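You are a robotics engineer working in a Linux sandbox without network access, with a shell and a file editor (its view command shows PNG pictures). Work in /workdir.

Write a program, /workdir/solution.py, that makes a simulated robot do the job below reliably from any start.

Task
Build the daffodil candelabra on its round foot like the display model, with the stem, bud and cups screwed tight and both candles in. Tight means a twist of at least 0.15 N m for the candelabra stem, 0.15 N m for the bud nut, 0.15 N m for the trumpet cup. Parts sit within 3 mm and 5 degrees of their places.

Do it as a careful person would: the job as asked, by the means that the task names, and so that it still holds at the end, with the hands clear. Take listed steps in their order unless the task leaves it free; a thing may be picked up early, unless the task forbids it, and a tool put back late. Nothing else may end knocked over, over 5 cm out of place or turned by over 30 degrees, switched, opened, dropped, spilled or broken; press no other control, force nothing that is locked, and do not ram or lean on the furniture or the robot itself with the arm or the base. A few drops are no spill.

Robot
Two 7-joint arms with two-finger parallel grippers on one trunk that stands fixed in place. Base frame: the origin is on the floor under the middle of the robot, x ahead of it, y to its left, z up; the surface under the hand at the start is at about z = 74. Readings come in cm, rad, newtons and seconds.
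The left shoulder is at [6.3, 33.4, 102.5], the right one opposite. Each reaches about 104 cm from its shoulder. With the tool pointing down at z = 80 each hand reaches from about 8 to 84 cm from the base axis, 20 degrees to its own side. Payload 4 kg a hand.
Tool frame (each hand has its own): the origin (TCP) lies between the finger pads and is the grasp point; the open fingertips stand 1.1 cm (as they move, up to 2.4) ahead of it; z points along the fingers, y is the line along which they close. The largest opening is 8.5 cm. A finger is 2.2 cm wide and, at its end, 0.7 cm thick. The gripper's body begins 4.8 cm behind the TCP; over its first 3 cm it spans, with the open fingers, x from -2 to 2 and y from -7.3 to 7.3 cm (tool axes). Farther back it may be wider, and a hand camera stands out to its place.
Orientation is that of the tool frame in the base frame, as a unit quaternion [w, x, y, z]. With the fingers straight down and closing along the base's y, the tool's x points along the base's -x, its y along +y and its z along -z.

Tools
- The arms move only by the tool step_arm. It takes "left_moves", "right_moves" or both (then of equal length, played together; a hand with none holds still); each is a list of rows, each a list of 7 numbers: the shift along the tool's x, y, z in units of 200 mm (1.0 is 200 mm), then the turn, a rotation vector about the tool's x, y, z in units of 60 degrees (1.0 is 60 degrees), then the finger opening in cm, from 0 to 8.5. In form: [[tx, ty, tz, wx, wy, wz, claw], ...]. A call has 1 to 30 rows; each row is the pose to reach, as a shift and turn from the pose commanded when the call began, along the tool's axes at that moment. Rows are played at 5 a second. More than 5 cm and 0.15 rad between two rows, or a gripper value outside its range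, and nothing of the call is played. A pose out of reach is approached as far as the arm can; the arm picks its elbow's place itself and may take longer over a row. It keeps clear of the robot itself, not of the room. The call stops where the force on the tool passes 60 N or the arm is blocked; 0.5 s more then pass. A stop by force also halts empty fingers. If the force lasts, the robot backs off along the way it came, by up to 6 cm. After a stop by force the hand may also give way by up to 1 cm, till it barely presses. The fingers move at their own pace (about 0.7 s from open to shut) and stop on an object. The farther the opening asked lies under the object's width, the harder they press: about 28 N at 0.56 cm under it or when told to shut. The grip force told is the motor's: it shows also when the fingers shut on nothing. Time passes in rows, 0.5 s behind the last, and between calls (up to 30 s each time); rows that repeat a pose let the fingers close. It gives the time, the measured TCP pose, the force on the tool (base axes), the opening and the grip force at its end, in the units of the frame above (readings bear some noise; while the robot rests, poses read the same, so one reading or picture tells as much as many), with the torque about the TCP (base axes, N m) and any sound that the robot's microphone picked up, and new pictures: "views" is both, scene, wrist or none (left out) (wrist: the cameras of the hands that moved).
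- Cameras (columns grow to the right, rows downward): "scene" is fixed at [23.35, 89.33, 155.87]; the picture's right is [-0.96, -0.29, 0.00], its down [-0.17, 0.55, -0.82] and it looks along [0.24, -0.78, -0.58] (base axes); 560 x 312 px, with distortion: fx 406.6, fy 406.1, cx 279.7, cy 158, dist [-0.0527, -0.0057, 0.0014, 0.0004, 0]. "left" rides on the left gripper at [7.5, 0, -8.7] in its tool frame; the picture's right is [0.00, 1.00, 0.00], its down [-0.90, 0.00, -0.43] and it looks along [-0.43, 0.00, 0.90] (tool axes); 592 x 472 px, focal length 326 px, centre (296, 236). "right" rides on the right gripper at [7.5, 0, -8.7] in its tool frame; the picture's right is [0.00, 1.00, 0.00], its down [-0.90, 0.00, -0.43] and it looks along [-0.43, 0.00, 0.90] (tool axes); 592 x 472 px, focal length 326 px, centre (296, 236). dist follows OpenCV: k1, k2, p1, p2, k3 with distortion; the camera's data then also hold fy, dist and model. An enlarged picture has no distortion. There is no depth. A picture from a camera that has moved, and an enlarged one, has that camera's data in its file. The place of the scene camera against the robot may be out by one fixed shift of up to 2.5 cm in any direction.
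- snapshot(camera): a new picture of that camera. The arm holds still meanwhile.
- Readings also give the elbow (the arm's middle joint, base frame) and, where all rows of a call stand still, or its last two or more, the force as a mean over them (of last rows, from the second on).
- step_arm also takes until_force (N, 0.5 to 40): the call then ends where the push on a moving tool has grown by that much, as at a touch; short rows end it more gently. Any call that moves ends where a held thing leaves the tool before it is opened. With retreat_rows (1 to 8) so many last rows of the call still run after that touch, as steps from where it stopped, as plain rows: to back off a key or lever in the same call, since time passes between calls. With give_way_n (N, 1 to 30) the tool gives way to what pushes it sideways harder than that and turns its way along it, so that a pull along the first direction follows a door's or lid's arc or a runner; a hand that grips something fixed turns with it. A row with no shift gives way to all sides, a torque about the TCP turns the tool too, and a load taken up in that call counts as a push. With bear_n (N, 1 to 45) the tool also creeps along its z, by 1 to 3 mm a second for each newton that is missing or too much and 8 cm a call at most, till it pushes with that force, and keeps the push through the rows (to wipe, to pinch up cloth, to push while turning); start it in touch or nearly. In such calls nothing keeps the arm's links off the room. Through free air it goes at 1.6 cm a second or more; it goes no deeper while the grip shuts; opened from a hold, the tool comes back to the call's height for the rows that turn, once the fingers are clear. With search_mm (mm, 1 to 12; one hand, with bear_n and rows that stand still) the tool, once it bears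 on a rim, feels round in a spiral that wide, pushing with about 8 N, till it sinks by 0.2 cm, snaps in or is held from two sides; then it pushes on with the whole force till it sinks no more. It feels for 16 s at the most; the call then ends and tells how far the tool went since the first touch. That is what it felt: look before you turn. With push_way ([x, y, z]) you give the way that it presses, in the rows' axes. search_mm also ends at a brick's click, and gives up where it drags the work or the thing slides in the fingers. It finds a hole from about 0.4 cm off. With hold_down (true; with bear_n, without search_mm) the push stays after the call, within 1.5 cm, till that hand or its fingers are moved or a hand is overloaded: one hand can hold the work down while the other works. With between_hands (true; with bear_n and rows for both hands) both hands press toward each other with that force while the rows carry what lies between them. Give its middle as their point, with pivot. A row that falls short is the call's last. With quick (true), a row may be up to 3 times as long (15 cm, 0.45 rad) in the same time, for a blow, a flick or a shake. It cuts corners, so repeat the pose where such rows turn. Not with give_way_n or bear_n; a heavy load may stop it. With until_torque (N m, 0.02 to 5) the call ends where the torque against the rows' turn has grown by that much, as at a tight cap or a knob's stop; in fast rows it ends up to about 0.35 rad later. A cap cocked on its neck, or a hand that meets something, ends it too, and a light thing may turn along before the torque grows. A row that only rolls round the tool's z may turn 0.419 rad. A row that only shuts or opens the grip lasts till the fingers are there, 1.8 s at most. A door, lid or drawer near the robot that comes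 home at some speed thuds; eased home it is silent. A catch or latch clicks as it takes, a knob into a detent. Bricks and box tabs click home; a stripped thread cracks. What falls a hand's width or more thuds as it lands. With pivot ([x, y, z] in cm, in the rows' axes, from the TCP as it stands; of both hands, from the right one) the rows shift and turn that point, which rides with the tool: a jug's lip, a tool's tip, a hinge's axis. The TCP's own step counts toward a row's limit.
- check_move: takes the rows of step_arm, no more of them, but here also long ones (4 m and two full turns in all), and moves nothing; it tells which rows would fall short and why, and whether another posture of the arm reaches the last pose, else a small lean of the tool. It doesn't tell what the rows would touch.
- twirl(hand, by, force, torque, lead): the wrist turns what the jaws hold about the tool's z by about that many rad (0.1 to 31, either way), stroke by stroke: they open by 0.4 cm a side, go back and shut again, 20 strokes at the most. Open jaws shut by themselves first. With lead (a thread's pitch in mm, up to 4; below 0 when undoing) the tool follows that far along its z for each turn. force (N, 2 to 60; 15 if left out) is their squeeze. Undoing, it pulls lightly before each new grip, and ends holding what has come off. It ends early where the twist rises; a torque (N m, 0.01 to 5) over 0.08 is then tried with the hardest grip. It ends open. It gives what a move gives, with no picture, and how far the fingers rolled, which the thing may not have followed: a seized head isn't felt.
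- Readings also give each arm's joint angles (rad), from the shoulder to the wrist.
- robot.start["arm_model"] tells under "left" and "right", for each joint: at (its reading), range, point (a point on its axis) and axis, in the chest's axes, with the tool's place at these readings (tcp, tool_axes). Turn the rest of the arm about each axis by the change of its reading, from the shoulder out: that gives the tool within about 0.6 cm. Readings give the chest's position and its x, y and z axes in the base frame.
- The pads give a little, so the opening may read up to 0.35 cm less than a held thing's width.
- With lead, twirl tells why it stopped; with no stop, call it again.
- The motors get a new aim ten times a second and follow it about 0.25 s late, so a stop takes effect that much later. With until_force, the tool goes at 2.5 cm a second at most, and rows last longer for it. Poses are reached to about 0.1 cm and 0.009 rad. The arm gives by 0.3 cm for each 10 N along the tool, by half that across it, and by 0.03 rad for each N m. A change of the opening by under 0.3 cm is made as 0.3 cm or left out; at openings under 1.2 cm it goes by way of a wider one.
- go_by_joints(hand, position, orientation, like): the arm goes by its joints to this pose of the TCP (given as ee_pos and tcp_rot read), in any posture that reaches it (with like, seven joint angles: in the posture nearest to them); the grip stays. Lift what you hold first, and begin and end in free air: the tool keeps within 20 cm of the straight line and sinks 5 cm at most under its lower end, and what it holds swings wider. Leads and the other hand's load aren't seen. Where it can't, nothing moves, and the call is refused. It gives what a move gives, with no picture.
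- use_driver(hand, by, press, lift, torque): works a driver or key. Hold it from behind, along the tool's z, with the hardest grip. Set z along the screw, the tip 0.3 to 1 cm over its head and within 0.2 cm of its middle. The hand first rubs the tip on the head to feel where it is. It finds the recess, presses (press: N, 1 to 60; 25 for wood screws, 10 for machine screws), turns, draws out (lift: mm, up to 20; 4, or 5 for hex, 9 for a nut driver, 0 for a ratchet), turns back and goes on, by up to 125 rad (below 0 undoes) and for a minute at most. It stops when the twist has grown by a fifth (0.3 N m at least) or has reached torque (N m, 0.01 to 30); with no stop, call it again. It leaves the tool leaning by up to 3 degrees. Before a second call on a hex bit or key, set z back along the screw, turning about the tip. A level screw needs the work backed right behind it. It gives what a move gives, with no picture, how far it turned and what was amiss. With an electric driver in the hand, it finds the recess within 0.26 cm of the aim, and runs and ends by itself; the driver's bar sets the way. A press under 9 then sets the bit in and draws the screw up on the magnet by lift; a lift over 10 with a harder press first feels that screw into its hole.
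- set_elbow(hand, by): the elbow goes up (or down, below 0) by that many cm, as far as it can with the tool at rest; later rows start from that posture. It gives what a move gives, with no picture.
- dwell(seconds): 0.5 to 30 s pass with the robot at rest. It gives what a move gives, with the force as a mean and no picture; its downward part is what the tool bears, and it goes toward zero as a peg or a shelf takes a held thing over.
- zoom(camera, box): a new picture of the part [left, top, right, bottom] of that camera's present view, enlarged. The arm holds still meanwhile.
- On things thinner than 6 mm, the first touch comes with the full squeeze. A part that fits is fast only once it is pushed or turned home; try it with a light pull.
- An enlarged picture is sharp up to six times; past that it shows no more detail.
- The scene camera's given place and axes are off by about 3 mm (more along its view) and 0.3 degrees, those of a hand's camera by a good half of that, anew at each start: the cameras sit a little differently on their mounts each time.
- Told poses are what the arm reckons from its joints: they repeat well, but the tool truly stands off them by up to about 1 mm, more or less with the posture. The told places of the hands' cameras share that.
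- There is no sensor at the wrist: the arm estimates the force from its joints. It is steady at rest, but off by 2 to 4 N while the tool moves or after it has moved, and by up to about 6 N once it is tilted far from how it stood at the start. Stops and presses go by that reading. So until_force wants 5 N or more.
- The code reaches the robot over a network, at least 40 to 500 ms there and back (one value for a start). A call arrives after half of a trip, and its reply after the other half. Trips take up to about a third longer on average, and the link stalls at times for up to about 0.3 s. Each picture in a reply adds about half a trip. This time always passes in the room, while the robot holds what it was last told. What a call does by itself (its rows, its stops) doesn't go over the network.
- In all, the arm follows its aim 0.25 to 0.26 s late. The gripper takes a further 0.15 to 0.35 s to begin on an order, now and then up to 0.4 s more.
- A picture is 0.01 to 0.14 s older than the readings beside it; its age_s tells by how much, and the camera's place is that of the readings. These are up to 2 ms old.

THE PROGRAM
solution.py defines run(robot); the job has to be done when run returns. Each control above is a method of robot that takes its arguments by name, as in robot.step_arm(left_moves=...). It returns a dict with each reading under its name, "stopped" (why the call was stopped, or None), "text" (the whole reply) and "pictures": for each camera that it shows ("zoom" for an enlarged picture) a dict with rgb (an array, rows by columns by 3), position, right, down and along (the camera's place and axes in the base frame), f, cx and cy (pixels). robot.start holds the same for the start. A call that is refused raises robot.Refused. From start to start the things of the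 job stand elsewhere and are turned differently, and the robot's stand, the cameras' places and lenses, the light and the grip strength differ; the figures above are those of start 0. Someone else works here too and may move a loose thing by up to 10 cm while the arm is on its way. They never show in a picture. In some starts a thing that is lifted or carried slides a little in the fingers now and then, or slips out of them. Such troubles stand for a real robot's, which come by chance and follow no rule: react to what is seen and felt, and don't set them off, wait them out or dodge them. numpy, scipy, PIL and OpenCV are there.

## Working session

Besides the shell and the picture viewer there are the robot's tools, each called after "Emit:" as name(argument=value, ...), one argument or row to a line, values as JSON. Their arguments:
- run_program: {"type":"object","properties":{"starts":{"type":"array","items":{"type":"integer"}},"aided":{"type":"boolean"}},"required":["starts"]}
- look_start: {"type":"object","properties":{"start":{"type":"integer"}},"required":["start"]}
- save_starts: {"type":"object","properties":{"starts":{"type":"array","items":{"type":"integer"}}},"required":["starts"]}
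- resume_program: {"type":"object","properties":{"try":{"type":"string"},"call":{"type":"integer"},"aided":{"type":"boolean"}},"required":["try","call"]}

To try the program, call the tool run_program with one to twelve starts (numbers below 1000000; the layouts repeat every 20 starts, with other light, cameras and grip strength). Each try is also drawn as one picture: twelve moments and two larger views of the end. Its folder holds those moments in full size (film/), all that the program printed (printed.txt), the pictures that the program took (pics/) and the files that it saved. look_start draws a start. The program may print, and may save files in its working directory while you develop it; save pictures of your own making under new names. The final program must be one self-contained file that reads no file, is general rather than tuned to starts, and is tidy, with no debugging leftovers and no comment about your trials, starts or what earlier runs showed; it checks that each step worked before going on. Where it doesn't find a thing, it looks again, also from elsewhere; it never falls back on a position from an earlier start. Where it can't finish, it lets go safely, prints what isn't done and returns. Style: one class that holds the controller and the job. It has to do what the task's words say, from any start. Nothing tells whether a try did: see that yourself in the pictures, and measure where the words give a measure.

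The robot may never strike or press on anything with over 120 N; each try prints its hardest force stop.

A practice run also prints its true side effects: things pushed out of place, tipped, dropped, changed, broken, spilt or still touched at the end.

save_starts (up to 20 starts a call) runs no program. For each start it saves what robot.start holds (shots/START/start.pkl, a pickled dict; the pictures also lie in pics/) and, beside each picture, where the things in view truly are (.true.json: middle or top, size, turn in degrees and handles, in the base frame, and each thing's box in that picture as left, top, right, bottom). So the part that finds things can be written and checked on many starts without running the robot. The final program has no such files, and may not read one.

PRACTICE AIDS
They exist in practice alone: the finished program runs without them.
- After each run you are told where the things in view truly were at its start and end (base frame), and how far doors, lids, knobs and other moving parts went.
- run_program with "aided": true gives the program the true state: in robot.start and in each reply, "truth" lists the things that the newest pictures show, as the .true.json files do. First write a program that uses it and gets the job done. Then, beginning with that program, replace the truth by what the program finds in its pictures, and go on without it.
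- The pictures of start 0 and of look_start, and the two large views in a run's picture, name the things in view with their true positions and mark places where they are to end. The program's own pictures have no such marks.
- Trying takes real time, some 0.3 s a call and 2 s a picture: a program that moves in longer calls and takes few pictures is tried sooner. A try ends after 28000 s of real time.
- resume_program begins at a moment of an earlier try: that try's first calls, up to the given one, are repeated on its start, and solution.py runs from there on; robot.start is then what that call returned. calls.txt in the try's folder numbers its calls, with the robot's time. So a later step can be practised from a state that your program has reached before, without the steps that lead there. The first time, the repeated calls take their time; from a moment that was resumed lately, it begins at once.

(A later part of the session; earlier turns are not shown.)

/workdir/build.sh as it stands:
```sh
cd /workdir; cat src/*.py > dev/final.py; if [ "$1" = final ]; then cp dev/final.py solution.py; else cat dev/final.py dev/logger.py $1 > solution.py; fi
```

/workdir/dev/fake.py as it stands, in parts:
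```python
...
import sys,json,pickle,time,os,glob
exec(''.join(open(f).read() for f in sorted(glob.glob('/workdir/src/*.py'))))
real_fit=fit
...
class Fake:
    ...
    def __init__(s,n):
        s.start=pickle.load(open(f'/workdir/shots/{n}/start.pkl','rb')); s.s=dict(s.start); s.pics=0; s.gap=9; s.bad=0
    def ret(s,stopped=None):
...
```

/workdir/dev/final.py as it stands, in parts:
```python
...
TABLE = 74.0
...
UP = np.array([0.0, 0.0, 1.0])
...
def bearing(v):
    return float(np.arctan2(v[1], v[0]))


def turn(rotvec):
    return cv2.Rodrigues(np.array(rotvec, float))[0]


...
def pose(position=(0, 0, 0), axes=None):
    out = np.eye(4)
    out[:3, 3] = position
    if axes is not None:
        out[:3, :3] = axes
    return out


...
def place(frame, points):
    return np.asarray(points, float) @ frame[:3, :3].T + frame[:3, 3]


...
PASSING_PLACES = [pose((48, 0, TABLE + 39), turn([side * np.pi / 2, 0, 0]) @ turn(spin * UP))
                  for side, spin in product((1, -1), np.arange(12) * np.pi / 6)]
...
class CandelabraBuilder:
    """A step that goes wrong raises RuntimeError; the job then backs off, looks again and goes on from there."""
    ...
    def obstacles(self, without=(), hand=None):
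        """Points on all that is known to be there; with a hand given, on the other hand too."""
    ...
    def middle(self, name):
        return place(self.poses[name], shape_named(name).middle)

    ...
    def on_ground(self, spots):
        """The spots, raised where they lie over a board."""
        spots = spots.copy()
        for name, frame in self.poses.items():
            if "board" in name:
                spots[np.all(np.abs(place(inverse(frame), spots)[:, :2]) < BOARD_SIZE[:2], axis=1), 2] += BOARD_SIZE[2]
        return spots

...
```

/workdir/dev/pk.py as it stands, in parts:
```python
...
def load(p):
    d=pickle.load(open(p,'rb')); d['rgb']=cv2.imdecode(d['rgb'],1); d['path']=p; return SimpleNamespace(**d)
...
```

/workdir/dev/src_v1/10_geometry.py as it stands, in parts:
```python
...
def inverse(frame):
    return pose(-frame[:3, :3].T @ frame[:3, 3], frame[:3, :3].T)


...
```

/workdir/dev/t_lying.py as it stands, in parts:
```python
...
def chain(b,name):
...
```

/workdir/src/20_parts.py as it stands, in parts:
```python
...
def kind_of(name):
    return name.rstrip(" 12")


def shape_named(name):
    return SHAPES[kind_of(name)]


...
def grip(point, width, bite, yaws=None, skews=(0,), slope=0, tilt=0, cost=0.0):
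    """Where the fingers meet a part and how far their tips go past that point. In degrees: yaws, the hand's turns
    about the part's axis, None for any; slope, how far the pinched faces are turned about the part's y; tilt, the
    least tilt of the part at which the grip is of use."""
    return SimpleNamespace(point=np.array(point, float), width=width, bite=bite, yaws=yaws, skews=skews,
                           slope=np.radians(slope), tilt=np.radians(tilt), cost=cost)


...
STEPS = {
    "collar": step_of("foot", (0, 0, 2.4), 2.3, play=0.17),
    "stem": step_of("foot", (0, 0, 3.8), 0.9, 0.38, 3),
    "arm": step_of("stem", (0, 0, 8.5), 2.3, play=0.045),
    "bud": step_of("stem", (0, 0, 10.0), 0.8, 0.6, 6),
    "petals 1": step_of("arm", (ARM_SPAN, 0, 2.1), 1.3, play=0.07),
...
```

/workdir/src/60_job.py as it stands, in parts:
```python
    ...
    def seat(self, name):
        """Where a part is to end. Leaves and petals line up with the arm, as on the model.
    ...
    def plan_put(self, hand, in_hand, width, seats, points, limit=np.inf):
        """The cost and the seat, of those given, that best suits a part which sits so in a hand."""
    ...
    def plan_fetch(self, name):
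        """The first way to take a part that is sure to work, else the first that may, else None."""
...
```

```bash
cd /workdir && cp -r src src_bak_026 && cat > dev/drops.py <<'E'
import sys,pickle,time,glob
exec(''.join(open(f).read() for f in sorted(glob.glob('/workdir/src/*.py'))))
np.set_printoptions(precision=1,suppress=True)
seed=int(sys.argv[1]); rng=np.random.default_rng(seed)
cks={}
for r in sorted(glob.glob('/workdir/runs/02[12]_start*')):
    cks[r]=sorted(glob.glob(r+'/ck*.pkl'))
runs=list(cks)
for it in range(int(sys.argv[2])):
    r=runs[rng.integers(len(runs))]; name=list(STEPS)[rng.integers(10)]
    if len(sys.argv)>3: name=sys.argv[3]
    d=None
    for c in cks[r]:
        d=pickle.load(open(c,'rb'))
        if len(d['built'])==list(STEPS).index(name)+1: break
    else: continue
    n=int(r.split('start')[1])%20
    b=CandelabraBuilder(SimpleNamespace(start=pickle.load(open(f'/workdir/shots/{n}/start.pkl','rb')))); d.pop('lens'); vars(b).update(d)
    if b.direction is None: continue
    sh=shape_named(name); src=b.middle(name)[:2].copy(); dst=b.seat(name)[:2,3]
    pts=b.obstacles([name])
    for _ in range(200):
        rest=[x for x in sh.rests if x[1]==0]; rest=rest[rng.integers(len(rest))][0]
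        if kind_of(name) in('stem','candle'): rest=sh.rests[1][0]
        axes=turn(rng.uniform(0,7)*UP)@turn([np.radians(rest),0,0])
        if kind_of(name) in('petals','cup'): axes=axes@turn(rng.uniform(0,7)*UP)
        xy=src+rng.uniform(0,1)*(dst-src)+rng.normal(0,4,2)
        F=pose((0,0,-np.min(sh.cloud@axes[2])),axes); F[:2,3]=xy-place(F,sh.middle)[:2]
        g=b.on_ground(np.c_[place(F,sh.cloud)[:,:2],np.full(len(sh.cloud),TABLE)])[:,2]
        if np.ptp(g)>0: continue
        F[2,3]+=g[0]; c=place(F,sh.cloud)
        if c[:,0].min()<21: continue
        near=pts[(np.linalg.norm(pts[:,:2]-xy,axis=1)<14)&(pts[:,2]>g[0]+.1)]
        if len(near) and np.linalg.norm(near[:,None]-c[None,::3],axis=2).min()<.45: continue
        break
    else: continue
    b.poses[name]=F; t=time.process_time(); chain=[]
    for k in range(4):
        p=b.plan_fetch(name)
        if p is None: chain.append('NONE'); break
        chain.append(('seat' if p.for_seat else 'pass' if p.seats is PASSING_PLACES else 'down')+('' if p.sure else '?'))
        if chain[-1][0]!='d': break
        s=b.plan_put(p.hand,inverse(p.tool)@b.poses[name],p.grip.width,p.seats,b.obstacles([name]))[1]
        if s is None: chain.append('NOPUT'); break
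        b.poses[name]=s
    print(name,rest,r[-12:],c.mean(0),'yaw',round(np.degrees(bearing(F[:3,2] if rest>30 and rest<170 else F[:3,0]))),'foot',round(np.linalg.norm(xy-b.poses['foot'][:2,3]),1),' '.join(chain),f'{time.process_time()-t:.0f}s',flush=True)
    if 'NO' in chain[-1]:
        b.poses[name]=F; pickle.dump((n,name,{k:v for k,v in vars(b).items() if k!='robot'}),open(f'/tmp/drop_{seed}_{it}.pkl','wb'))
E
(OMP_NUM_THREADS=1 nice -n 19 python dev/drops.py 1 400 > /tmp/drops1.txt 2>&1 &) ; sleep 100; cat /tmp/drops1.txt; bash build.sh
```

```text
cup 1 180 021_start117 [ 32.8 -19.3  75.6] yaw -56 foot 20.5 NONE 31s
bud 85 022_start119 [55.6  8.8 75.3] yaw 32 foot 10.0 down down seat 19s
candle 2 90 022_start118 [30.1 12.9 75. ] yaw -57 foot 14.1 seat 1s
candle 2 90 021_start104 [45.7 15.1 75. ] yaw -26 foot 14.6 seat? 6s
petals 1 180 021_start106 [ 37.9 -15.6  74.1] yaw 66 foot 12.0 pass? 6s
petals 1 0 022_start128 [40.8 -4.6 74.4] yaw -121 foot 26.7 seat? 3s
```

Emit:
run_program(
  starts=[135,141,147,151,158,140,142,143,144,145,146,157],
  aided=true,
)

```text
start 135: the program ran to its end; ended at 1653 s after 933 calls; force stops 0; side effects: none; picture: runs/027_start135/film.png
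truly, at the start (base frame, cm): candelabra foot middle [37.1, -3.3, 76.3], turned 90.0 degrees; leaf collar middle [24.6, 26.3, 76.1], turned -125.0 degrees; candelabra arm middle [52.2, 22.6, 78.6], turned -80.0 degrees; petal ring middle [27.7, -16.1, 77.0], turned -90.0 degrees; lilac candle middle [54.0, -13.7, 79.8], turned -80.0 degrees; petal ring middle [27.8, -25.6, 77.0], turned -90.0 degrees; lilac candle middle [55.1, -20.2, 79.8], turned -80.0 degrees; candelabra stem middle [41.6, 28.4, 80.8], turned -80.0 degrees; bud nut middle [52.5, -4.4, 75.2], turned -106.0 degrees; trumpet cup middle [62.3, -21.2, 75.9], turned -40.0 degrees; trumpet cup middle [47.5, 1.7, 75.9], turned 141.0 degrees; candle block middle [54.5, -16.9, 75.3], turned -80.0 degrees; parts board middle [47.8, 21.8, 76.4], turned -80.0 degrees; finished display model middle [71.6, 6.1, 92.1], turned -94.0 degrees; parts board middle [32.2, -23.1, 75.5], turned -90.0 degrees; display riser middle [71.6, 6.1, 76.5], turned -94.0 degrees
truly, at the end (base frame, cm): candelabra foot middle [36.9, -3.0, 76.3], turned 90.0 degrees; leaf collar middle [36.9, -2.9, 78.5], turned 179.0 degrees; candelabra arm middle [36.9, -3.0, 87.1], turned 180.0 degrees; petal ring middle [29.0, -3.0, 88.7], turned -60.0 degrees; lilac candle middle [44.9, -3.0, 95.1], turned -71.0 degrees; petal ring middle [44.9, -3.1, 88.7], turned -1.0 degrees; lilac candle middle [28.9, -3.0, 95.1], turned -50.0 degrees; candelabra stem middle [36.9, -3.0, 83.2], turned -137.0 degrees; bud nut middle [36.9, -3.0, 89.8], turned -103.0 degrees; trumpet cup middle [28.9, -3.0, 90.7], turned -27.0 degrees; trumpet cup middle [44.9, -3.0, 90.7], turned 131.0 degrees; parts board middle [47.7, 21.8, 76.4], turned -80.0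 degrees
arm: it slipped out of the fingers
The candelabra is built.

start 141: the program ran to its end; ended at 1994 s after 1009 calls; force stops 0; side effects: none; picture: runs/027_start141/film.png
truly, at the start (base frame, cm): candelabra foot middle [47.8, 5.9, 76.3], turned 81.0 degrees; leaf collar middle [24.9, 36.4, 76.1], turned 49.0 degrees; candelabra arm middle [50.7, 29.4, 78.6], turned -108.0 degrees; petal ring middle [31.3, -10.9, 77.0], turned -89.0 degrees; lilac candle middle [53.1, -6.1, 79.8], turned -76.0 degrees; petal ring middle [31.4, -20.4, 77.0], turned -89.0 degrees; lilac candle middle [54.7, -12.6, 79.8], turned -76.0 degrees; candelabra stem middle [43.9, 39.4, 80.8], turned -108.0 degrees; bud nut middle [52.8, -25.9, 75.2], turned -64.0 degrees; trumpet cup middle [39.1, -23.5, 77.3], turned 163.0 degrees; trumpet cup middle [29.6, 1.0, 75.9], turned 34.0 degrees; candle block middle [53.9, -9.3, 75.3], turned -76.0 degrees; finished display model middle [71.5, -0.1, 92.1], turned -110.0 degrees; parts board middle [35.9, -17.8, 75.5], turned -89.0 degrees; parts board middle [46.4, 30.8, 76.4], turned -108.0 degrees; display riser middle [71.5, -0.1, 76.5], turned -110.0 degrees
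truly, at the end (base frame, cm): candelabra foot middle [47.8, 4.9, 76.3], turned 77.0 degrees; leaf collar middle [47.8, 4.8, 78.5], turned -52.0 degrees; candelabra arm middle [47.8, 4.8, 87.1], turned 132.0 degrees; petal ring middle [53.2, -1.0, 88.7], turned -48.0 degrees; lilac candle middle [53.3, -1.1, 95.1], turned -91.0 degrees; petal ring middle [42.5, 10.8, 88.7], turned -47.0 degrees; lilac candle middle [42.4, 10.8, 95.1], turned -65.0 degrees; candelabra stem middle [47.8, 4.9, 83.2], turned -168.0 degrees; bud nut middle [47.8, 4.9, 89.8], turned -41.0 degrees; trumpet cup middle [53.2, -1.1, 90.7], turned 150.0 degrees; trumpet cup middle [42.4, 10.7, 90.7], turned 42.0 degrees; parts board middle [46.4, 30.8, 76.4], turned -108.0 degrees
bud: it slipped out of the fingers
bud: it slipped out of the fingers
bud: the fingers missed it
cup 2: it is no longer where it was
The candelabra is built.

start 147: the program ran to its end; ended at 1493 s after 946 calls; force stops 0; side effects: none; picture: runs/027_start147/film.png
truly, at the start (base frame, cm): candelabra foot middle [45.0, -1.6, 76.3], turned -29.0 degrees; leaf collar middle [26.8, -11.6, 76.1], turned 19.0 degrees; candelabra arm middle [39.4, 20.5, 78.6], turned -105.0 degrees; petal ring middle [34.5, -22.0, 77.0], turned -90.0 degrees; lilac candle middle [60.4, -13.4, 79.8], turned -84.0 degrees; petal ring middle [34.5, -31.5, 77.0], turned -90.0 degrees; lilac candle middle [61.1, -19.9, 79.8], turned -84.0 degrees; candelabra stem middle [32.2, 30.1, 80.8], turned -105.0 degrees; bud nut middle [47.2, -31.2, 76.7], turned 151.0 degrees; trumpet cup middle [57.3, 3.1, 75.9], turned 11.0 degrees; trumpet cup middle [27.5, -20.2, 75.9], turned -4.0 degrees; parts board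 middle [39.0, -29.0, 75.5], turned -90.0 degrees; candle block middle [60.7, -16.6, 75.3], turned -84.0 degrees; finished display model middle [72.7, -4.4, 92.1], turned -90.0 degrees; parts board middle [35.1, 21.6, 76.4], turned -105.0 degrees; display riser middle [72.7, -4.4, 76.5], turned -90.0 degrees
truly, at the end (base frame, cm): candelabra foot middle [45.0, -2.7, 76.3], turned -31.0 degrees; leaf collar middle [44.9, -2.7, 78.5], turned 12.0 degrees; candelabra arm middle [44.9, -2.7, 87.1], turned 12.0 degrees; petal ring middle [52.8, -1.0, 88.7], turned 12.0 degrees; lilac candle middle [37.1, -4.4, 95.1], turned -116.0 degrees; petal ring middle [37.2, -4.4, 88.7], turned -108.0 degrees; lilac candle middle [52.8, -1.0, 95.1], turned -47.0 degrees; candelabra stem middle [45.0, -2.7, 83.2], turned -159.0 degrees; bud nut middle [45.0, -2.7, 89.8], turned 127.0 degrees; trumpet cup middle [52.8, -1.0, 90.7], turned 22.0 degrees; trumpet cup middle [37.1, -4.4, 90.7], turned -46.0 degrees; parts board middle [39.0, -29.0, 75.5], turned -90.0 degrees
The candelabra is built.

start 151: the program ran to its end; ended at 1847 s after 911 calls; force stops 0; side effects: none; picture: runs/027_start151/film.png
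truly, at the start (base frame, cm): candelabra foot middle [34.7, 6.8, 76.3], turned -78.0 degrees; leaf collar middle [67.8, 6.3, 76.1], turned -69.0 degrees; candelabra arm middle [64.1, 22.9, 78.6], turned -76.0 degrees; petal ring middle [45.4, -19.6, 77.0], turned -88.0 degrees; lilac candle middle [70.3, -14.6, 79.8], turned -111.0 degrees; petal ring middle [45.8, -29.1, 77.0], turned -88.0 degrees; lilac candle middle [68.0, -20.7, 79.8], turned -111.0 degrees; candelabra stem middle [53.1, 27.9, 80.8], turned -76.0 degrees; bud nut middle [35.6, -17.2, 75.2], turned -107.0 degrees; trumpet cup middle [60.1, -8.8, 75.9], turned 94.0 degrees; trumpet cup middle [60.2, -1.1, 75.9], turned -20.0 degrees; parts board middle [59.8, 21.8, 76.4], turned -76.0 degrees; parts board middle [50.2, -26.4, 75.5], turned -88.0 degrees; candle block middle [69.1, -17.6, 75.3], turned -111.0 degrees; finished display model middle [82.8, -0.9, 92.1], turned -91.0 degrees; display riser middle [82.8, -0.9, 76.5], turned -91.0 degrees
truly, at the end (base frame, cm): candelabra foot middle [34.6, 7.3, 76.3], turned -79.0 degrees; leaf collar middle [34.7, 7.3, 78.5], turned 28.0 degrees; candelabra arm middle [34.7, 7.2, 87.1], turned 30.0 degrees; petal ring middle [41.6, 11.3, 88.7], turned -90.0 degrees; lilac candle middle [27.7, 3.2, 95.1], turned -10.0 degrees; petal ring middle [27.8, 3.2, 88.7], turned -89.0 degrees; lilac candle middle [41.6, 11.3, 95.1], turned -68.0 degrees; candelabra stem middle [34.6, 7.3, 83.2], turned -137.0 degrees; bud nut middle [34.6, 7.3, 89.8], turned -108.0 degrees; trumpet cup middle [41.6, 11.3, 90.7], turned 104.0 degrees; trumpet cup middle [27.8, 3.2, 90.7], turned -21.0 degrees; parts board middle [50.2, -26.4, 75.5], turned -88.0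 degrees
stem: it slipped out of the fingers
The candelabra is built.

start 158: the program ran to its end; ended at 1691 s after 907 calls; force stops 0; side effects: none; picture: runs/027_start158/film.png
truly, at the start (base frame, cm): candelabra foot middle [43.6, 15.2, 76.3], turned 169.0 degrees; leaf collar middle [35.3, 55.9, 76.1], turned 155.0 degrees; candelabra arm middle [49.4, 41.2, 78.6], turned -96.0 degrees; petal ring middle [45.1, -1.7, 77.0], turned -88.0 degrees; lilac candle middle [73.8, 7.8, 79.8], turned -100.0 degrees; petal ring middle [45.5, -11.2, 77.0], turned -88.0 degrees; lilac candle middle [72.6, 1.3, 79.8], turned -100.0 degrees; candelabra stem middle [40.7, 49.6, 80.8], turned -96.0 degrees; bud nut middle [65.3, -14.5, 75.2], turned -141.0 degrees; trumpet cup middle [50.8, -23.4, 75.9], turned 116.0 degrees; trumpet cup middle [37.5, -3.2, 75.9], turned 24.0 degrees; parts board middle [49.9, -8.5, 75.5], turned -88.0 degrees; parts board middle [45.0, 41.6, 76.4], turned -96.0 degrees; finished display model middle [81.2, 27.0, 92.1], turned -88.0 degrees; candle block middle [73.2, 4.5, 75.3], turned -100.0 degrees; display riser middle [81.2, 27.0, 76.5], turned -88.0 degrees
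truly, at the end (base frame, cm): candelabra foot middle [43.9, 16.3, 76.3], turned 170.0 degrees; leaf collar middle [43.9, 16.2, 78.5], turned -166.0 degrees; candelabra arm middle [43.8, 16.3, 87.1], turned -163.0 degrees; petal ring middle [36.2, 14.0, 88.7], turned -44.0 degrees; lilac candle middle [36.1, 14.0, 95.1], turned -101.0 degrees; petal ring middle [51.5, 18.5, 88.7], turned -43.0 degrees; lilac candle middle [51.5, 18.5, 95.1], turned -76.0 degrees; candelabra stem middle [43.9, 16.3, 83.2], turned -168.0 degrees; bud nut middle [43.9, 16.3, 89.8], turned 179.0 degrees; trumpet cup middle [36.2, 14.0, 90.7], turned 139.0 degrees; trumpet cup middle [51.5, 18.6, 90.7], turned 28.0 degrees; parts board middle [45.0, 41.6, 76.4], turned -96.0 degrees; finished display model middle [81.2, 27.0, 92.1], turned -88.0 degrees
The candelabra is built.

start 140: the program ran to its end; ended at 1344 s after 885 calls; force stops 0; side effects: none; picture: runs/027_start140/film.png
truly, at the start (base frame, cm): candelabra foot middle [37.6, -6.1, 76.3], turned 48.0 degrees; leaf collar middle [39.2, 6.5, 76.3], turned -20.0 degrees; candelabra arm middle [51.5, 18.5, 78.6], turned -75.0 degrees; petal ring middle [34.6, -25.0, 77.0], turned -97.0 degrees; lilac candle middle [60.3, -17.4, 79.8], turned -71.0 degrees; petal ring middle [33.5, -34.5, 77.0], turned -97.0 degrees; lilac candle middle [62.4, -23.6, 79.8], turned -71.0 degrees; candelabra stem middle [40.4, 23.2, 80.8], turned -75.0 degrees; bud nut middle [42.0, -47.0, 75.3], turned -10.0 degrees; trumpet cup middle [53.6, 0.1, 75.9], turned -36.0 degrees; trumpet cup middle [61.0, -37.0, 75.9], turned -158.0 degrees; parts board middle [47.1, 17.3, 76.4], turned -75.0 degrees; parts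 board middle [38.2, -32.5, 75.5], turned -97.0 degrees; candle block middle [61.4, -20.5, 75.3], turned -71.0 degrees; finished display model middle [78.7, -10.0, 92.1], turned -112.0 degrees
truly, at the end (base frame, cm): candelabra foot middle [37.4, -6.5, 76.3], turned 47.0 degrees; leaf collar middle [37.4, -6.5, 78.5], turned -62.0 degrees; candelabra arm middle [37.3, -6.5, 87.1], turned -64.0 degrees; petal ring middle [40.9, -13.8, 88.7], turned -124.0 degrees; lilac candle middle [40.9, -13.7, 95.1], turned -50.0 degrees; petal ring middle [33.8, 0.7, 88.7], turned -63.0 degrees; lilac candle middle [33.8, 0.7, 95.1], turned -25.0 degrees; candelabra stem middle [37.4, -6.5, 83.2], turned -131.0 degrees; bud nut middle [37.4, -6.5, 89.8], turned 125.0 degrees; trumpet cup middle [40.9, -13.7, 90.7], turned -62.0 degrees; trumpet cup middle [33.8, 0.6, 90.7], turned -132.0 degrees; parts board middle [38.2, -32.5, 75.5], turned -97.0 degrees
The candelabra is built.

start 142: the program ran to its end; ended at 578 s after 234 calls; force stops 0; side effects: none; picture: runs/027_start142/film.png
truly, at the start (base frame, cm): candelabra foot middle [51.4, 13.4, 76.3], turned -180.0 degrees; leaf collar middle [63.1, 9.2, 76.1], turned 92.0 degrees; candelabra arm middle [46.7, 34.4, 78.6], turned -93.0 degrees; petal ring middle [44.4, -10.5, 77.0], turned -109.0 degrees; lilac candle middle [68.7, -3.1, 79.8], turned -96.0 degrees; petal ring middle [41.2, -19.4, 77.0], turned -109.0 degrees; lilac candle middle [68.0, -9.6, 79.8], turned -96.0 degrees; candelabra stem middle [37.6, 42.5, 80.8], turned -93.0 degrees; bud nut middle [40.1, -33.0, 75.3], turned 29.0 degrees; trumpet cup middle [36.2, 6.0, 75.9], turned 160.0 degrees; trumpet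 cup middle [51.0, -14.1, 77.3], turned -96.0 degrees; parts board middle [46.3, -18.6, 75.5], turned -109.0 degrees; parts board middle [42.2, 34.7, 76.4], turned -93.0 degrees; candle block middle [68.3, -6.3, 75.3], turned -96.0 degrees; finished display model middle [79.2, 20.6, 92.1], turned -93.0 degrees
truly, at the end (base frame, cm): candelabra foot middle [51.4, 13.4, 76.3], turned -180.0 degrees; leaf collar middle [69.5, 16.9, 76.1], turned 91.0 degrees; candelabra arm middle [46.7, 34.4, 78.6], turned -93.0 degrees; petal ring middle [44.4, -10.5, 77.0], turned -109.0 degrees; lilac candle middle [68.7, -3.1, 79.8], turned -96.0 degrees; petal ring middle [41.2, -19.4, 77.0], turned -109.0 degrees; lilac candle middle [68.0, -9.6, 79.8], turned -96.0 degrees; candelabra stem middle [37.6, 42.5, 80.8], turned -93.0 degrees; bud nut middle [58.2, -1.9, 76.1], turned 103.0 degrees; trumpet cup middle [36.2, 6.0, 75.9], turned 160.0 degrees; trumpet cup middle [51.0, -14.1, 77.3], turned -96.0 degrees; parts board middle [42.2, 34.7, 76.4], turned -93.0 degrees
bud: it slipped out of the fingers
collar: there is no way to grip it
collar: there is no way to grip it
collar: there is no way to grip it
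collar: there is no way to grip it
collar: there is no way to grip it
collar: there is no way to grip it
collar: there is no way to grip it
collar: there is no way to grip it
collar: there is no way to grip it
collar: there is no way to grip it
collar: there is no way to grip it
collar: there is no way to grip it
collar: there is no way to grip it
collar: there is no way to grip it
Stopped: collar: there is no way to grip it
Not done: collar, stem, arm, bud, petals 1, cup 1, petals 2, cup 2, candle 1, candle 2

start 143: the program ran to its end; ended at 1699 s after 963 calls; force stops 0; side effects: none; picture: runs/027_start143/film.png
truly, at the start (base frame, cm): candelabra foot middle [45.0, 2.3, 76.3], turned -6.0 degrees; leaf collar middle [32.1, 11.8, 76.1], turned -74.0 degrees; candelabra arm middle [46.8, 25.3, 78.6], turned -88.0 degrees; petal ring middle [35.2, -14.4, 77.0], turned -89.0 degrees; lilac candle middle [54.7, -17.8, 79.8], turned -85.0 degrees; petal ring middle [35.3, -23.9, 77.0], turned -89.0 degrees; lilac candle middle [55.3, -24.4, 79.8], turned -85.0 degrees; candelabra stem middle [37.1, 32.5, 80.8], turned -88.0 degrees; bud nut middle [54.9, -35.1, 75.2], turned 55.0 degrees; trumpet cup middle [54.4, -9.8, 75.9], turned 166.0 degrees; trumpet cup middle [27.8, -28.4, 75.9], turned -60.0 degrees; finished display model middle [70.7, -5.5, 92.1], turned -110.0 degrees; parts board middle [42.3, 25.2, 76.4], turned -88.0 degrees; candle block middle [55.0, -21.1, 75.3], turned -85.0 degrees; parts board middle [39.8, -21.4, 75.5], turned -89.0 degrees; display riser middle [70.7, -5.5, 76.5], turned -110.0 degrees
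truly, at the end (base frame, cm): candelabra foot middle [45.1, 2.4, 76.3], turned -7.0 degrees; leaf collar middle [45.1, 2.4, 78.5], turned -167.0 degrees; candelabra arm middle [45.1, 2.5, 87.1], turned 14.0 degrees; petal ring middle [37.5, 0.5, 88.7], turned -106.0 degrees; lilac candle middle [37.4, 0.5, 95.1], turned -35.0 degrees; petal ring middle [52.9, 4.4, 88.7], turned 14.0 degrees; lilac candle middle [52.9, 4.5, 95.1], turned -45.0 degrees; candelabra stem middle [45.1, 2.4, 83.2], turned -144.0 degrees; bud nut middle [45.1, 2.4, 89.8], turned -106.0 degrees; trumpet cup middle [52.9, 4.4, 90.7], turned 153.0 degrees; trumpet cup middle [37.4, 0.5, 90.7], turned -89.0 degrees; parts board middle [42.3, 25.2, 76.4], turned -88.0 degrees; candle block middle [55.0, -21.1, 75.3], turned -85.0 degrees
arm: it slipped out of the fingers
arm: it slipped out of the fingers
The candelabra is built.

start 144: the program ran to its end; ended at 1321 s after 891 calls; force stops 0; side effects: none; picture: runs/027_start144/film.png
truly, at the start (base frame, cm): candelabra foot middle [51.9, 2.2, 76.3], turned 95.0 degrees; leaf collar middle [35.4, 25.9, 77.5], turned -45.0 degrees; candelabra arm middle [41.3, 32.4, 78.6], turned -79.0 degrees; petal ring middle [29.8, -4.3, 77.0], turned -94.0 degrees; lilac candle middle [56.4, -10.7, 79.8], turned -98.0 degrees; petal ring middle [29.1, -13.8, 77.0], turned -94.0 degrees; lilac candle middle [55.5, -17.2, 79.8], turned -98.0 degrees; candelabra stem middle [30.5, 37.9, 80.8], turned -79.0 degrees; bud nut middle [46.6, -16.6, 75.3], turned -69.0 degrees; trumpet cup middle [23.1, -21.5, 75.9], turned -100.0 degrees; trumpet cup middle [36.8, 7.1, 75.9], turned 73.0 degrees; candle block middle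 [55.9, -13.9, 75.3], turned -98.0 degrees; finished display model middle [70.1, -0.9, 92.1], turned -78.0 degrees; parts board middle [33.8, -11.6, 75.5], turned -94.0 degrees; parts board middle [36.9, 31.5, 76.4], turned -79.0 degrees; display riser middle [70.1, -0.9, 76.5], turned -78.0 degrees
truly, at the end (base frame, cm): candelabra foot middle [52.0, 1.6, 76.3], turned 94.0 degrees; leaf collar middle [52.0, 1.6, 78.5], turned -47.0 degrees; candelabra arm middle [52.0, 1.7, 87.1], turned -46.0 degrees; petal ring middle [46.6, 7.5, 88.7], turned -106.0 degrees; lilac candle middle [46.5, 7.4, 95.1], turned 120.0 degrees; petal ring middle [57.6, -4.0, 88.7], turned 14.0 degrees; lilac candle middle [57.6, -4.1, 95.1], turned -55.0 degrees; candelabra stem middle [52.0, 1.6, 83.2], turned -175.0 degrees; bud nut middle [52.0, 1.6, 89.8], turned -101.0 degrees; trumpet cup middle [46.5, 7.4, 90.7], turned -156.0 degrees; trumpet cup middle [57.6, -4.1, 90.7], turned 84.0 degrees; parts board middle [36.9, 31.5, 76.4], turned -79.0 degrees
The candelabra is built.

start 145: the program ran to its end; ended at 1448 s after 966 calls; force stops 0; side effects: none; picture: runs/027_start145/film.png
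truly, at the start (base frame, cm): candelabra foot middle [39.3, 12.2, 76.3], turned 86.0 degrees; leaf collar middle [37.2, 50.4, 76.1], turned -166.0 degrees; candelabra arm middle [43.8, 36.3, 78.6], turned -90.0 degrees; petal ring middle [40.4, -1.8, 77.0], turned -94.0 degrees; lilac candle middle [60.1, -2.5, 79.8], turned -58.0 degrees; petal ring middle [39.8, -11.3, 77.0], turned -94.0 degrees; lilac candle middle [63.6, -8.1, 79.8], turned -58.0 degrees; candelabra stem middle [34.3, 43.8, 80.8], turned -90.0 degrees; bud nut middle [48.4, -22.6, 75.3], turned -76.0 degrees; trumpet cup middle [58.1, 6.8, 75.9], turned -136.0 degrees; trumpet cup middle [33.0, -14.8, 75.9], turned -148.0 degrees; parts board middle [44.5, -9.1, 75.5], turned -94.0 degrees; candle block middle [61.8, -5.3, 75.3], turned -58.0 degrees; finished display model middle [75.1, 19.9, 92.1], turned -107.0 degrees; parts board middle [39.3, 36.3, 76.4], turned -90.0 degrees
truly, at the end (base frame, cm): candelabra foot middle [39.1, 12.2, 76.3], turned 84.0 degrees; leaf collar middle [39.2, 12.2, 78.5], turned 176.0 degrees; candelabra arm middle [39.1, 12.3, 87.1], turned 175.0 degrees; petal ring middle [47.1, 11.5, 88.7], turned -65.0 degrees; lilac candle middle [31.2, 13.0, 95.1], turned -66.0 degrees; petal ring middle [31.2, 13.0, 88.7], turned -65.0 degrees; lilac candle middle [47.1, 11.6, 95.1], turned -24.0 degrees; candelabra stem middle [39.1, 12.2, 83.2], turned -166.0 degrees; bud nut middle [39.1, 12.2, 89.8], turned -173.0 degrees; trumpet cup middle [31.1, 13.0, 90.7], turned -166.0 degrees; trumpet cup middle [47.1, 11.5, 90.7], turned 163.0 degrees; parts board middle [39.3, 36.3, 76.4], turned -90.0 degrees; finished display model middle [75.1, 19.9, 92.1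], turned -107.0 degrees
The candelabra is built.

start 146: the program ran to its end; ended at 1643 s after 930 calls; force stops 0; side effects: none; picture: runs/027_start146/film.png
truly, at the start (base frame, cm): candelabra foot middle [29.9, -6.8, 76.3], turned 120.0 degrees; leaf collar middle [53.7, -3.5, 76.1], turned 79.0 degrees; candelabra arm middle [49.5, 19.6, 78.6], turned -118.0 degrees; petal ring middle [33.7, -26.2, 77.0], turned -88.0 degrees; lilac candle middle [52.0, -17.7, 79.8], turned -84.0 degrees; petal ring middle [34.0, -35.7, 77.0], turned -88.0 degrees; lilac candle middle [52.7, -24.3, 79.8], turned -84.0 degrees; candelabra stem middle [44.7, 30.7, 80.8], turned -118.0 degrees; bud nut middle [62.4, -23.7, 75.2], turned 26.0 degrees; trumpet cup middle [44.1, -46.2, 75.9], turned -140.0 degrees; trumpet cup middle [46.7, -32.9, 77.3], turned 169.0 degrees; finished display model middle [73.1, -6.9, 92.1], turned -92.0 degrees; parts board middle [45.5, 21.7, 76.4], turned -118.0 degrees; parts board middle [38.4, -33.1, 75.5], turned -88.0 degrees; candle block middle [52.4, -21.0, 75.3], turned -84.0 degrees; display riser middle [73.1, -6.9, 76.5], turned -92.0 degrees
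truly, at the end (base frame, cm): candelabra foot middle [29.5, -7.4, 76.3], turned 121.0 degrees; leaf collar middle [29.5, -7.4, 78.5], turned -15.0 degrees; candelabra arm middle [29.5, -7.3, 87.1], turned 164.0 degrees; petal ring middle [37.2, -9.5, 88.7], turned -76.0 degrees; lilac candle middle [37.2, -9.5, 95.1], turned -64.0 degrees; petal ring middle [21.8, -5.0, 88.7], turned 44.0 degrees; lilac candle middle [21.8, -5.0, 95.1], turned -43.0 degrees; candelabra stem middle [29.5, -7.4, 83.2], turned 167.0 degrees; bud nut middle [29.5, -7.4, 89.8], turned -88.0 degrees; trumpet cup middle [21.8, -5.0, 90.7], turned -19.0 degrees; trumpet cup middle [37.2, -9.5, 90.7], turned -177.0 degrees; parts board middle [38.4, -33.1, 75.5], turned -88.0 degrees; candle block middle [52.4, -21.0, 75.3], turned -84.0 degrees; parts board middle [45.5, 21.8, 76.4], turned -118.0 degrees
arm: it slipped out of the fingers
petals 1: it slipped out of the fingers
The candelabra is built.

start 157: the program ran to its end; ended at 1325 s after 847 calls; force stops 0; side effects: none; picture: runs/027_start157/film.png
truly, at the start (base frame, cm): candelabra foot middle [49.5, -7.5, 76.3], turned -89.0 degrees; leaf collar middle [48.1, 27.0, 76.1], turned -137.0 degrees; candelabra arm middle [40.1, 21.7, 78.6], turned -94.0 degrees; petal ring middle [40.7, -20.6, 77.0], turned -87.0 degrees; lilac candle middle [60.2, -18.4, 79.8], turned -89.0 degrees; petal ring middle [41.1, -30.1, 77.0], turned -87.0 degrees; lilac candle middle [60.3, -25.0, 79.8], turned -89.0 degrees; candelabra stem middle [31.1, 29.8, 80.8], turned -94.0 degrees; bud nut middle [60.7, -5.2, 75.2], turned -162.0 degrees; trumpet cup middle [67.1, -19.9, 75.9], turned 96.0 degrees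; trumpet cup middle [32.4, -21.8, 75.9], turned -163.0 degrees; parts board middle [45.5, -27.3, 75.5], turned -87.0 degrees; candle block middle [60.3, -21.7, 75.3], turned -89.0 degrees; parts board middle [35.6, 21.9, 76.4], turned -94.0 degrees; finished display model middle [75.1, 3.1, 92.1], turned -108.0 degrees; display riser middle [75.1, 3.1, 76.5], turned -108.0 degrees
truly, at the end (base frame, cm): candelabra foot middle [49.7, -8.3, 76.3], turned -90.0 degrees; leaf collar middle [49.7, -8.3, 78.5], turned 178.0 degrees; candelabra arm middle [49.7, -8.4, 87.1], turned 0.0 degrees; petal ring middle [41.8, -8.3, 88.7], turned -120.0 degrees; lilac candle middle [41.7, -8.3, 95.1], turned -96.0 degrees; petal ring middle [57.7, -8.4, 88.7], turned -61.0 degrees; lilac candle middle [57.7, -8.4, 95.1], turned -61.0 degrees; candelabra stem middle [49.7, -8.3, 83.2], turned -54.0 degrees; bud nut middle [49.7, -8.3, 89.8], turned 83.0 degrees; trumpet cup middle [41.7, -8.4, 90.7], turned 91.0 degrees; trumpet cup middle [57.7, -8.5, 90.7], turned -81.0 degrees; parts board middle [45.5, -27.3, 75.5], turned -87.0 degrees; candle block middle [60.3, -21.7, 75.3], turned -89.0 degrees
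The candelabra is built.
```

```bash
cd /workdir; python dev/tight.py runs/027_* ; grep -h "LOW ELBOW\|blocked" runs/027_*/log.txt | cut -c1-150 | head; grep -c set_elbow runs/027_*/log.txt; wc -l /tmp/drops1.txt; grep "NO" /tmp/drops1.txt | sort; awk '{k=$1; n[k]++; if ($0 ~ /NO/) f[k]++} END {for (k in n) print k, n[k], f[k]+0}' /tmp/drops1.txt
```

```text
 tart135 stem: past  14/ 16 foot 0.3,  0 arm   0 | bud: past  20/ 19 foot 0.3,  0 arm  -1 | cup 1: past  19/ 19 foot 0.2,  0 arm   0 | cup 2: past  18/ 18 foot 0.2, -1 arm  -2
 tart140 stem: past  12/ 15 foot 0.2,  0 arm   0 | bud: past  18/ 19 foot 0.4,  0 arm  -3 | cup 1: past  27/ 27 foot 0.2, -1 arm  -1 | cup 2: past  18/ 18 foot 0.1,  0 arm  -2
 tart141 stem: past  12/ 13 foot 0.4, -3 arm   0 | bud: past  16/ 16 foot 0.3, -1 arm  -2 | cup 1: past  22/ 22 foot 0.3,  0 arm   1 | cup 2: past  20/ 20 foot 0.2,  0 arm  -1
 tart142 
 tart143 stem: past  16/ 17 foot 0.2,  0 arm   0 | bud: past  20/ 20 foot 0.1,  0 arm   0 | cup 1: past  23/ 23 foot 0.2,  0 arm  -2 | cup 2: past  22/ 21 foot 0.1,  0 arm  -1
 tart144 stem: past  13/ 14 foot 0.2,  0 arm   0 | bud: past  18/ 18 foot 0.1, -1 arm  -1 | cup 1: past  20/ 20 foot 0.2, -1 arm   0 | cup 2: past  18/ 18 foot 0.1,  0 arm  -1
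 tart145 stem: past  10/ 13 foot 0.4,  0 arm   0 | bud: past  15/ 15 foot 0.3, -1 arm  -4 | cup 1: past  20/ 20 foot 0.2,  0 arm   1 | cup 2: past  21/ 22 foot 0.2, -1 arm  -4
 tart146 stem: past  11/ 15 foot 0.2,  1 arm   0 | bud: past  19/ 18 foot 0.2,  0 arm  -3 | cup 1: past  21/ 22 foot 0.1,  1 arm   0 | cup 2: past  23/ 24 foot 0.2,  1 arm  -2
 tart147 stem: past  12/ 16 foot 0.3, -1 arm   0 | bud: past  18/ 17 foot 0.3, -1 arm  -3 | cup 1: past  20/ 19 foot 0.3, -1 arm  -2 | cup 2: past  19/ 19 foot 0.2,  0 arm   0
 tart151 stem: past  17/ 17 foot 0.2, -1 arm   0 | bud: past  21/ 21 foot 0.2,  0 arm  -1 | cup 1: past  16/ 16 foot 0.1,  0 arm  -1 | cup 2: past  20/ 20 foot 0.1,  0 arm  -1
 tart157 stem: past  16/ 17 foot 0.3,  0 arm   0 | bud: past  22/ 22 foot 0.2,  0 arm  -2 | cup 1: past  11/ 11 foot 0.2,  0 arm   1 | cup 2: past  19/ 19 foot 0.1, -1 arm  -1
 tart158 stem: past   9/ 13 foot 0.3,  0 arm   0 | bud: past  12/ 12 foot 0.4,  1 arm  -4 | cup 1: past  19/ 19 foot 0.2,  0 arm  -2 | cup 2: past  19/ 19 foot 0.3,  0 arm   1
1070.6 #605    LOW ELBOW left [41.99, 54.21, 107.8]
 846.0 #558    LOW ELBOW left [43.5, 51.29, 107.69]
1103.1 #732    LOW ELBOW left [42.13, 54.09, 107.4]
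 627.6 #330   LOW ELBOW right [41.4, -55.51, 106.09]
 745.3 #408    LOW ELBOW left [44.8, 48.59, 106.81]
 112.5 #47   LOW ELBOW right [41.39, -55.31, 107.09]
 727.9 #368    LOW ELBOW right [42.71, -53.0, 107.69]
 108.4 #47   LOW ELBOW left [38.99, 58.9, 105.99]
1366.3 #742    LOW ELBOW right [47.51, -28.4, 107.3]
1484.5 #802   LOW ELBOW right [47.51, -28.81, 107.9]
runs/027_start135/log.txt:6
runs/027_start140/log.txt:8
runs/027_start141/log.txt:8
runs/027_start142/log.txt:0
runs/027_start143/log.txt:8
runs/027_start144/log.txt:8
runs/027_start145/log.txt:9
runs/027_start146/log.txt:10
runs/027_start147/log.txt:7
runs/027_start151/log.txt:7
runs/027_start157/log.txt:10
runs/027_start158/log.txt:8
395 /tmp/drops1.txt
candle 1 90 021_start101 [58.1 -0.9 75. ] yaw 160 foot 11.9 NONE 7s
candle 1 90 021_start104 [ 50.9 -11.   75. ] yaw -80 foot 12.9 NONE 12s
candle 1 90 021_start104 [59.3 -6.5 75. ] yaw -38 foot 11.3 NONE 10s
candle 1 90 021_start117 [ 57.1 -12.   75. ] yaw -116 foot 8.7 NONE 11s
candle 1 90 022_start107 [63.4 -7.3 75. ] yaw -71 foot 19.4 NONE 7s
candle 2 90 021_start104 [58.2 -6.  75. ] yaw -178 foot 9.9 NONE 10s
candle 2 90 021_start117 [ 63.9 -12.   75. ] yaw -64 foot 15.0 NONE 11s
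collar 113 021_start104 [40.6 15.3 75.2] yaw -37 foot 18.3 NONE 4s
collar 113 022_start116 [52.5  4.5 75.2] yaw -64 foot 11.6 NONE 5s
cup 1 180 021_start101 [ 41.7 -15.5  77. ] yaw -46 foot 22.1 NONE 44s
cup 1 180 021_start105 [62.5 15.8 75.6] yaw -137 foot 23.3 NONE 27s
cup 1 180 021_start117 [ 32.8 -19.3  75.6] yaw -56 foot 20.5 NONE 31s
cup 1 180 022_start119 [69.7  3.5 75.6] yaw -136 foot 24.7 NONE 29s
cup 1 180 022_start149 [44.2 -7.8 75.6] yaw 163 foot 12.5 NONE 25s
cup 2 180 021_start100 [44.5 -3.8 75.6] yaw -162 foot 7.6 NONE 33s
cup 2 180 021_start103 [ 35.6 -19.5  77. ] yaw -110 foot 24.2 NONE 57s
cup 2 180 021_start108 [63.5  7.9 75.6] yaw -44 foot 8.2 NONE 22s
cup 2 180 021_start109 [25.4 -6.9 75.6] yaw 122 foot 7.5 NONE 24s
cup 2 180 021_start113 [50.3 -3.2 75.6] yaw -128 foot 16.7 NONE 62s
cup 2 180 021_start117 [ 60.8 -12.1  75.6] yaw -27 foot 12.1 NONE 17s
cup 2 180 021_start117 [ 66.6 -14.9  75.6] yaw 163 foot 18.5 NONE 19s
cup 2 180 022_start107 [61.   4.8 75.6] yaw 154 foot 17.1 NONE 23s
cup 2 180 022_start114 [41.5  2.3 75.6] yaw 44 foot 14.7 NONE 27s
petals 1 0 021_start102 [ 48.1 -10.   75.8] yaw -80 foot 24.0 NONE 3s
petals 1 0 021_start104 [51.3 -3.9 74.4] yaw -7 foot 5.8 NONE 5s
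petals 1 0 021_start117 [ 40.3 -21.2  75.8] yaw 68 foot 16.4 NONE 2s
petals 1 0 022_start116 [ 66.9 -12.8  74.4] yaw -56 foot 11.5 NONE 4s
petals 1 0 022_start149 [ 35.6 -19.3  75.8] yaw 69 foot 17.5 NONE 3s
petals 1 180 021_start101 [54.5  0.4 74.1] yaw 31 foot 8.5 NONE 11s
petals 1 180 021_start106 [ 35.5 -12.6  74.1] yaw -107 foot 8.2 NONE 10s
petals 1 180 022_start133 [ 37.4 -10.4  74.1] yaw 120 foot 10.7 NONE 8s
petals 1 180 022_start133 [39.1 -8.5 74.1] yaw 66 foot 9.7 NONE 10s
petals 2 180 022_start116 [50.7  0.9 74.1] yaw -132 foot 9.9 NONE 7s
petals 2 180 022_start133 [32.3 -7.8 74.1] yaw 161 foot 7.4 NONE 11s
petals 2 180 022_start149 [30.  -2.  74.1] yaw -112 foot 3.2 NONE 10s
stem 91 021_start105 [39.4 36.3 76.6] yaw 33 foot 24.3 NONE 13s
petals 75 12
bud 37 0
arm 45 0
candle 88 7
cup 68 14
stem 38 1
collar 44 2
```

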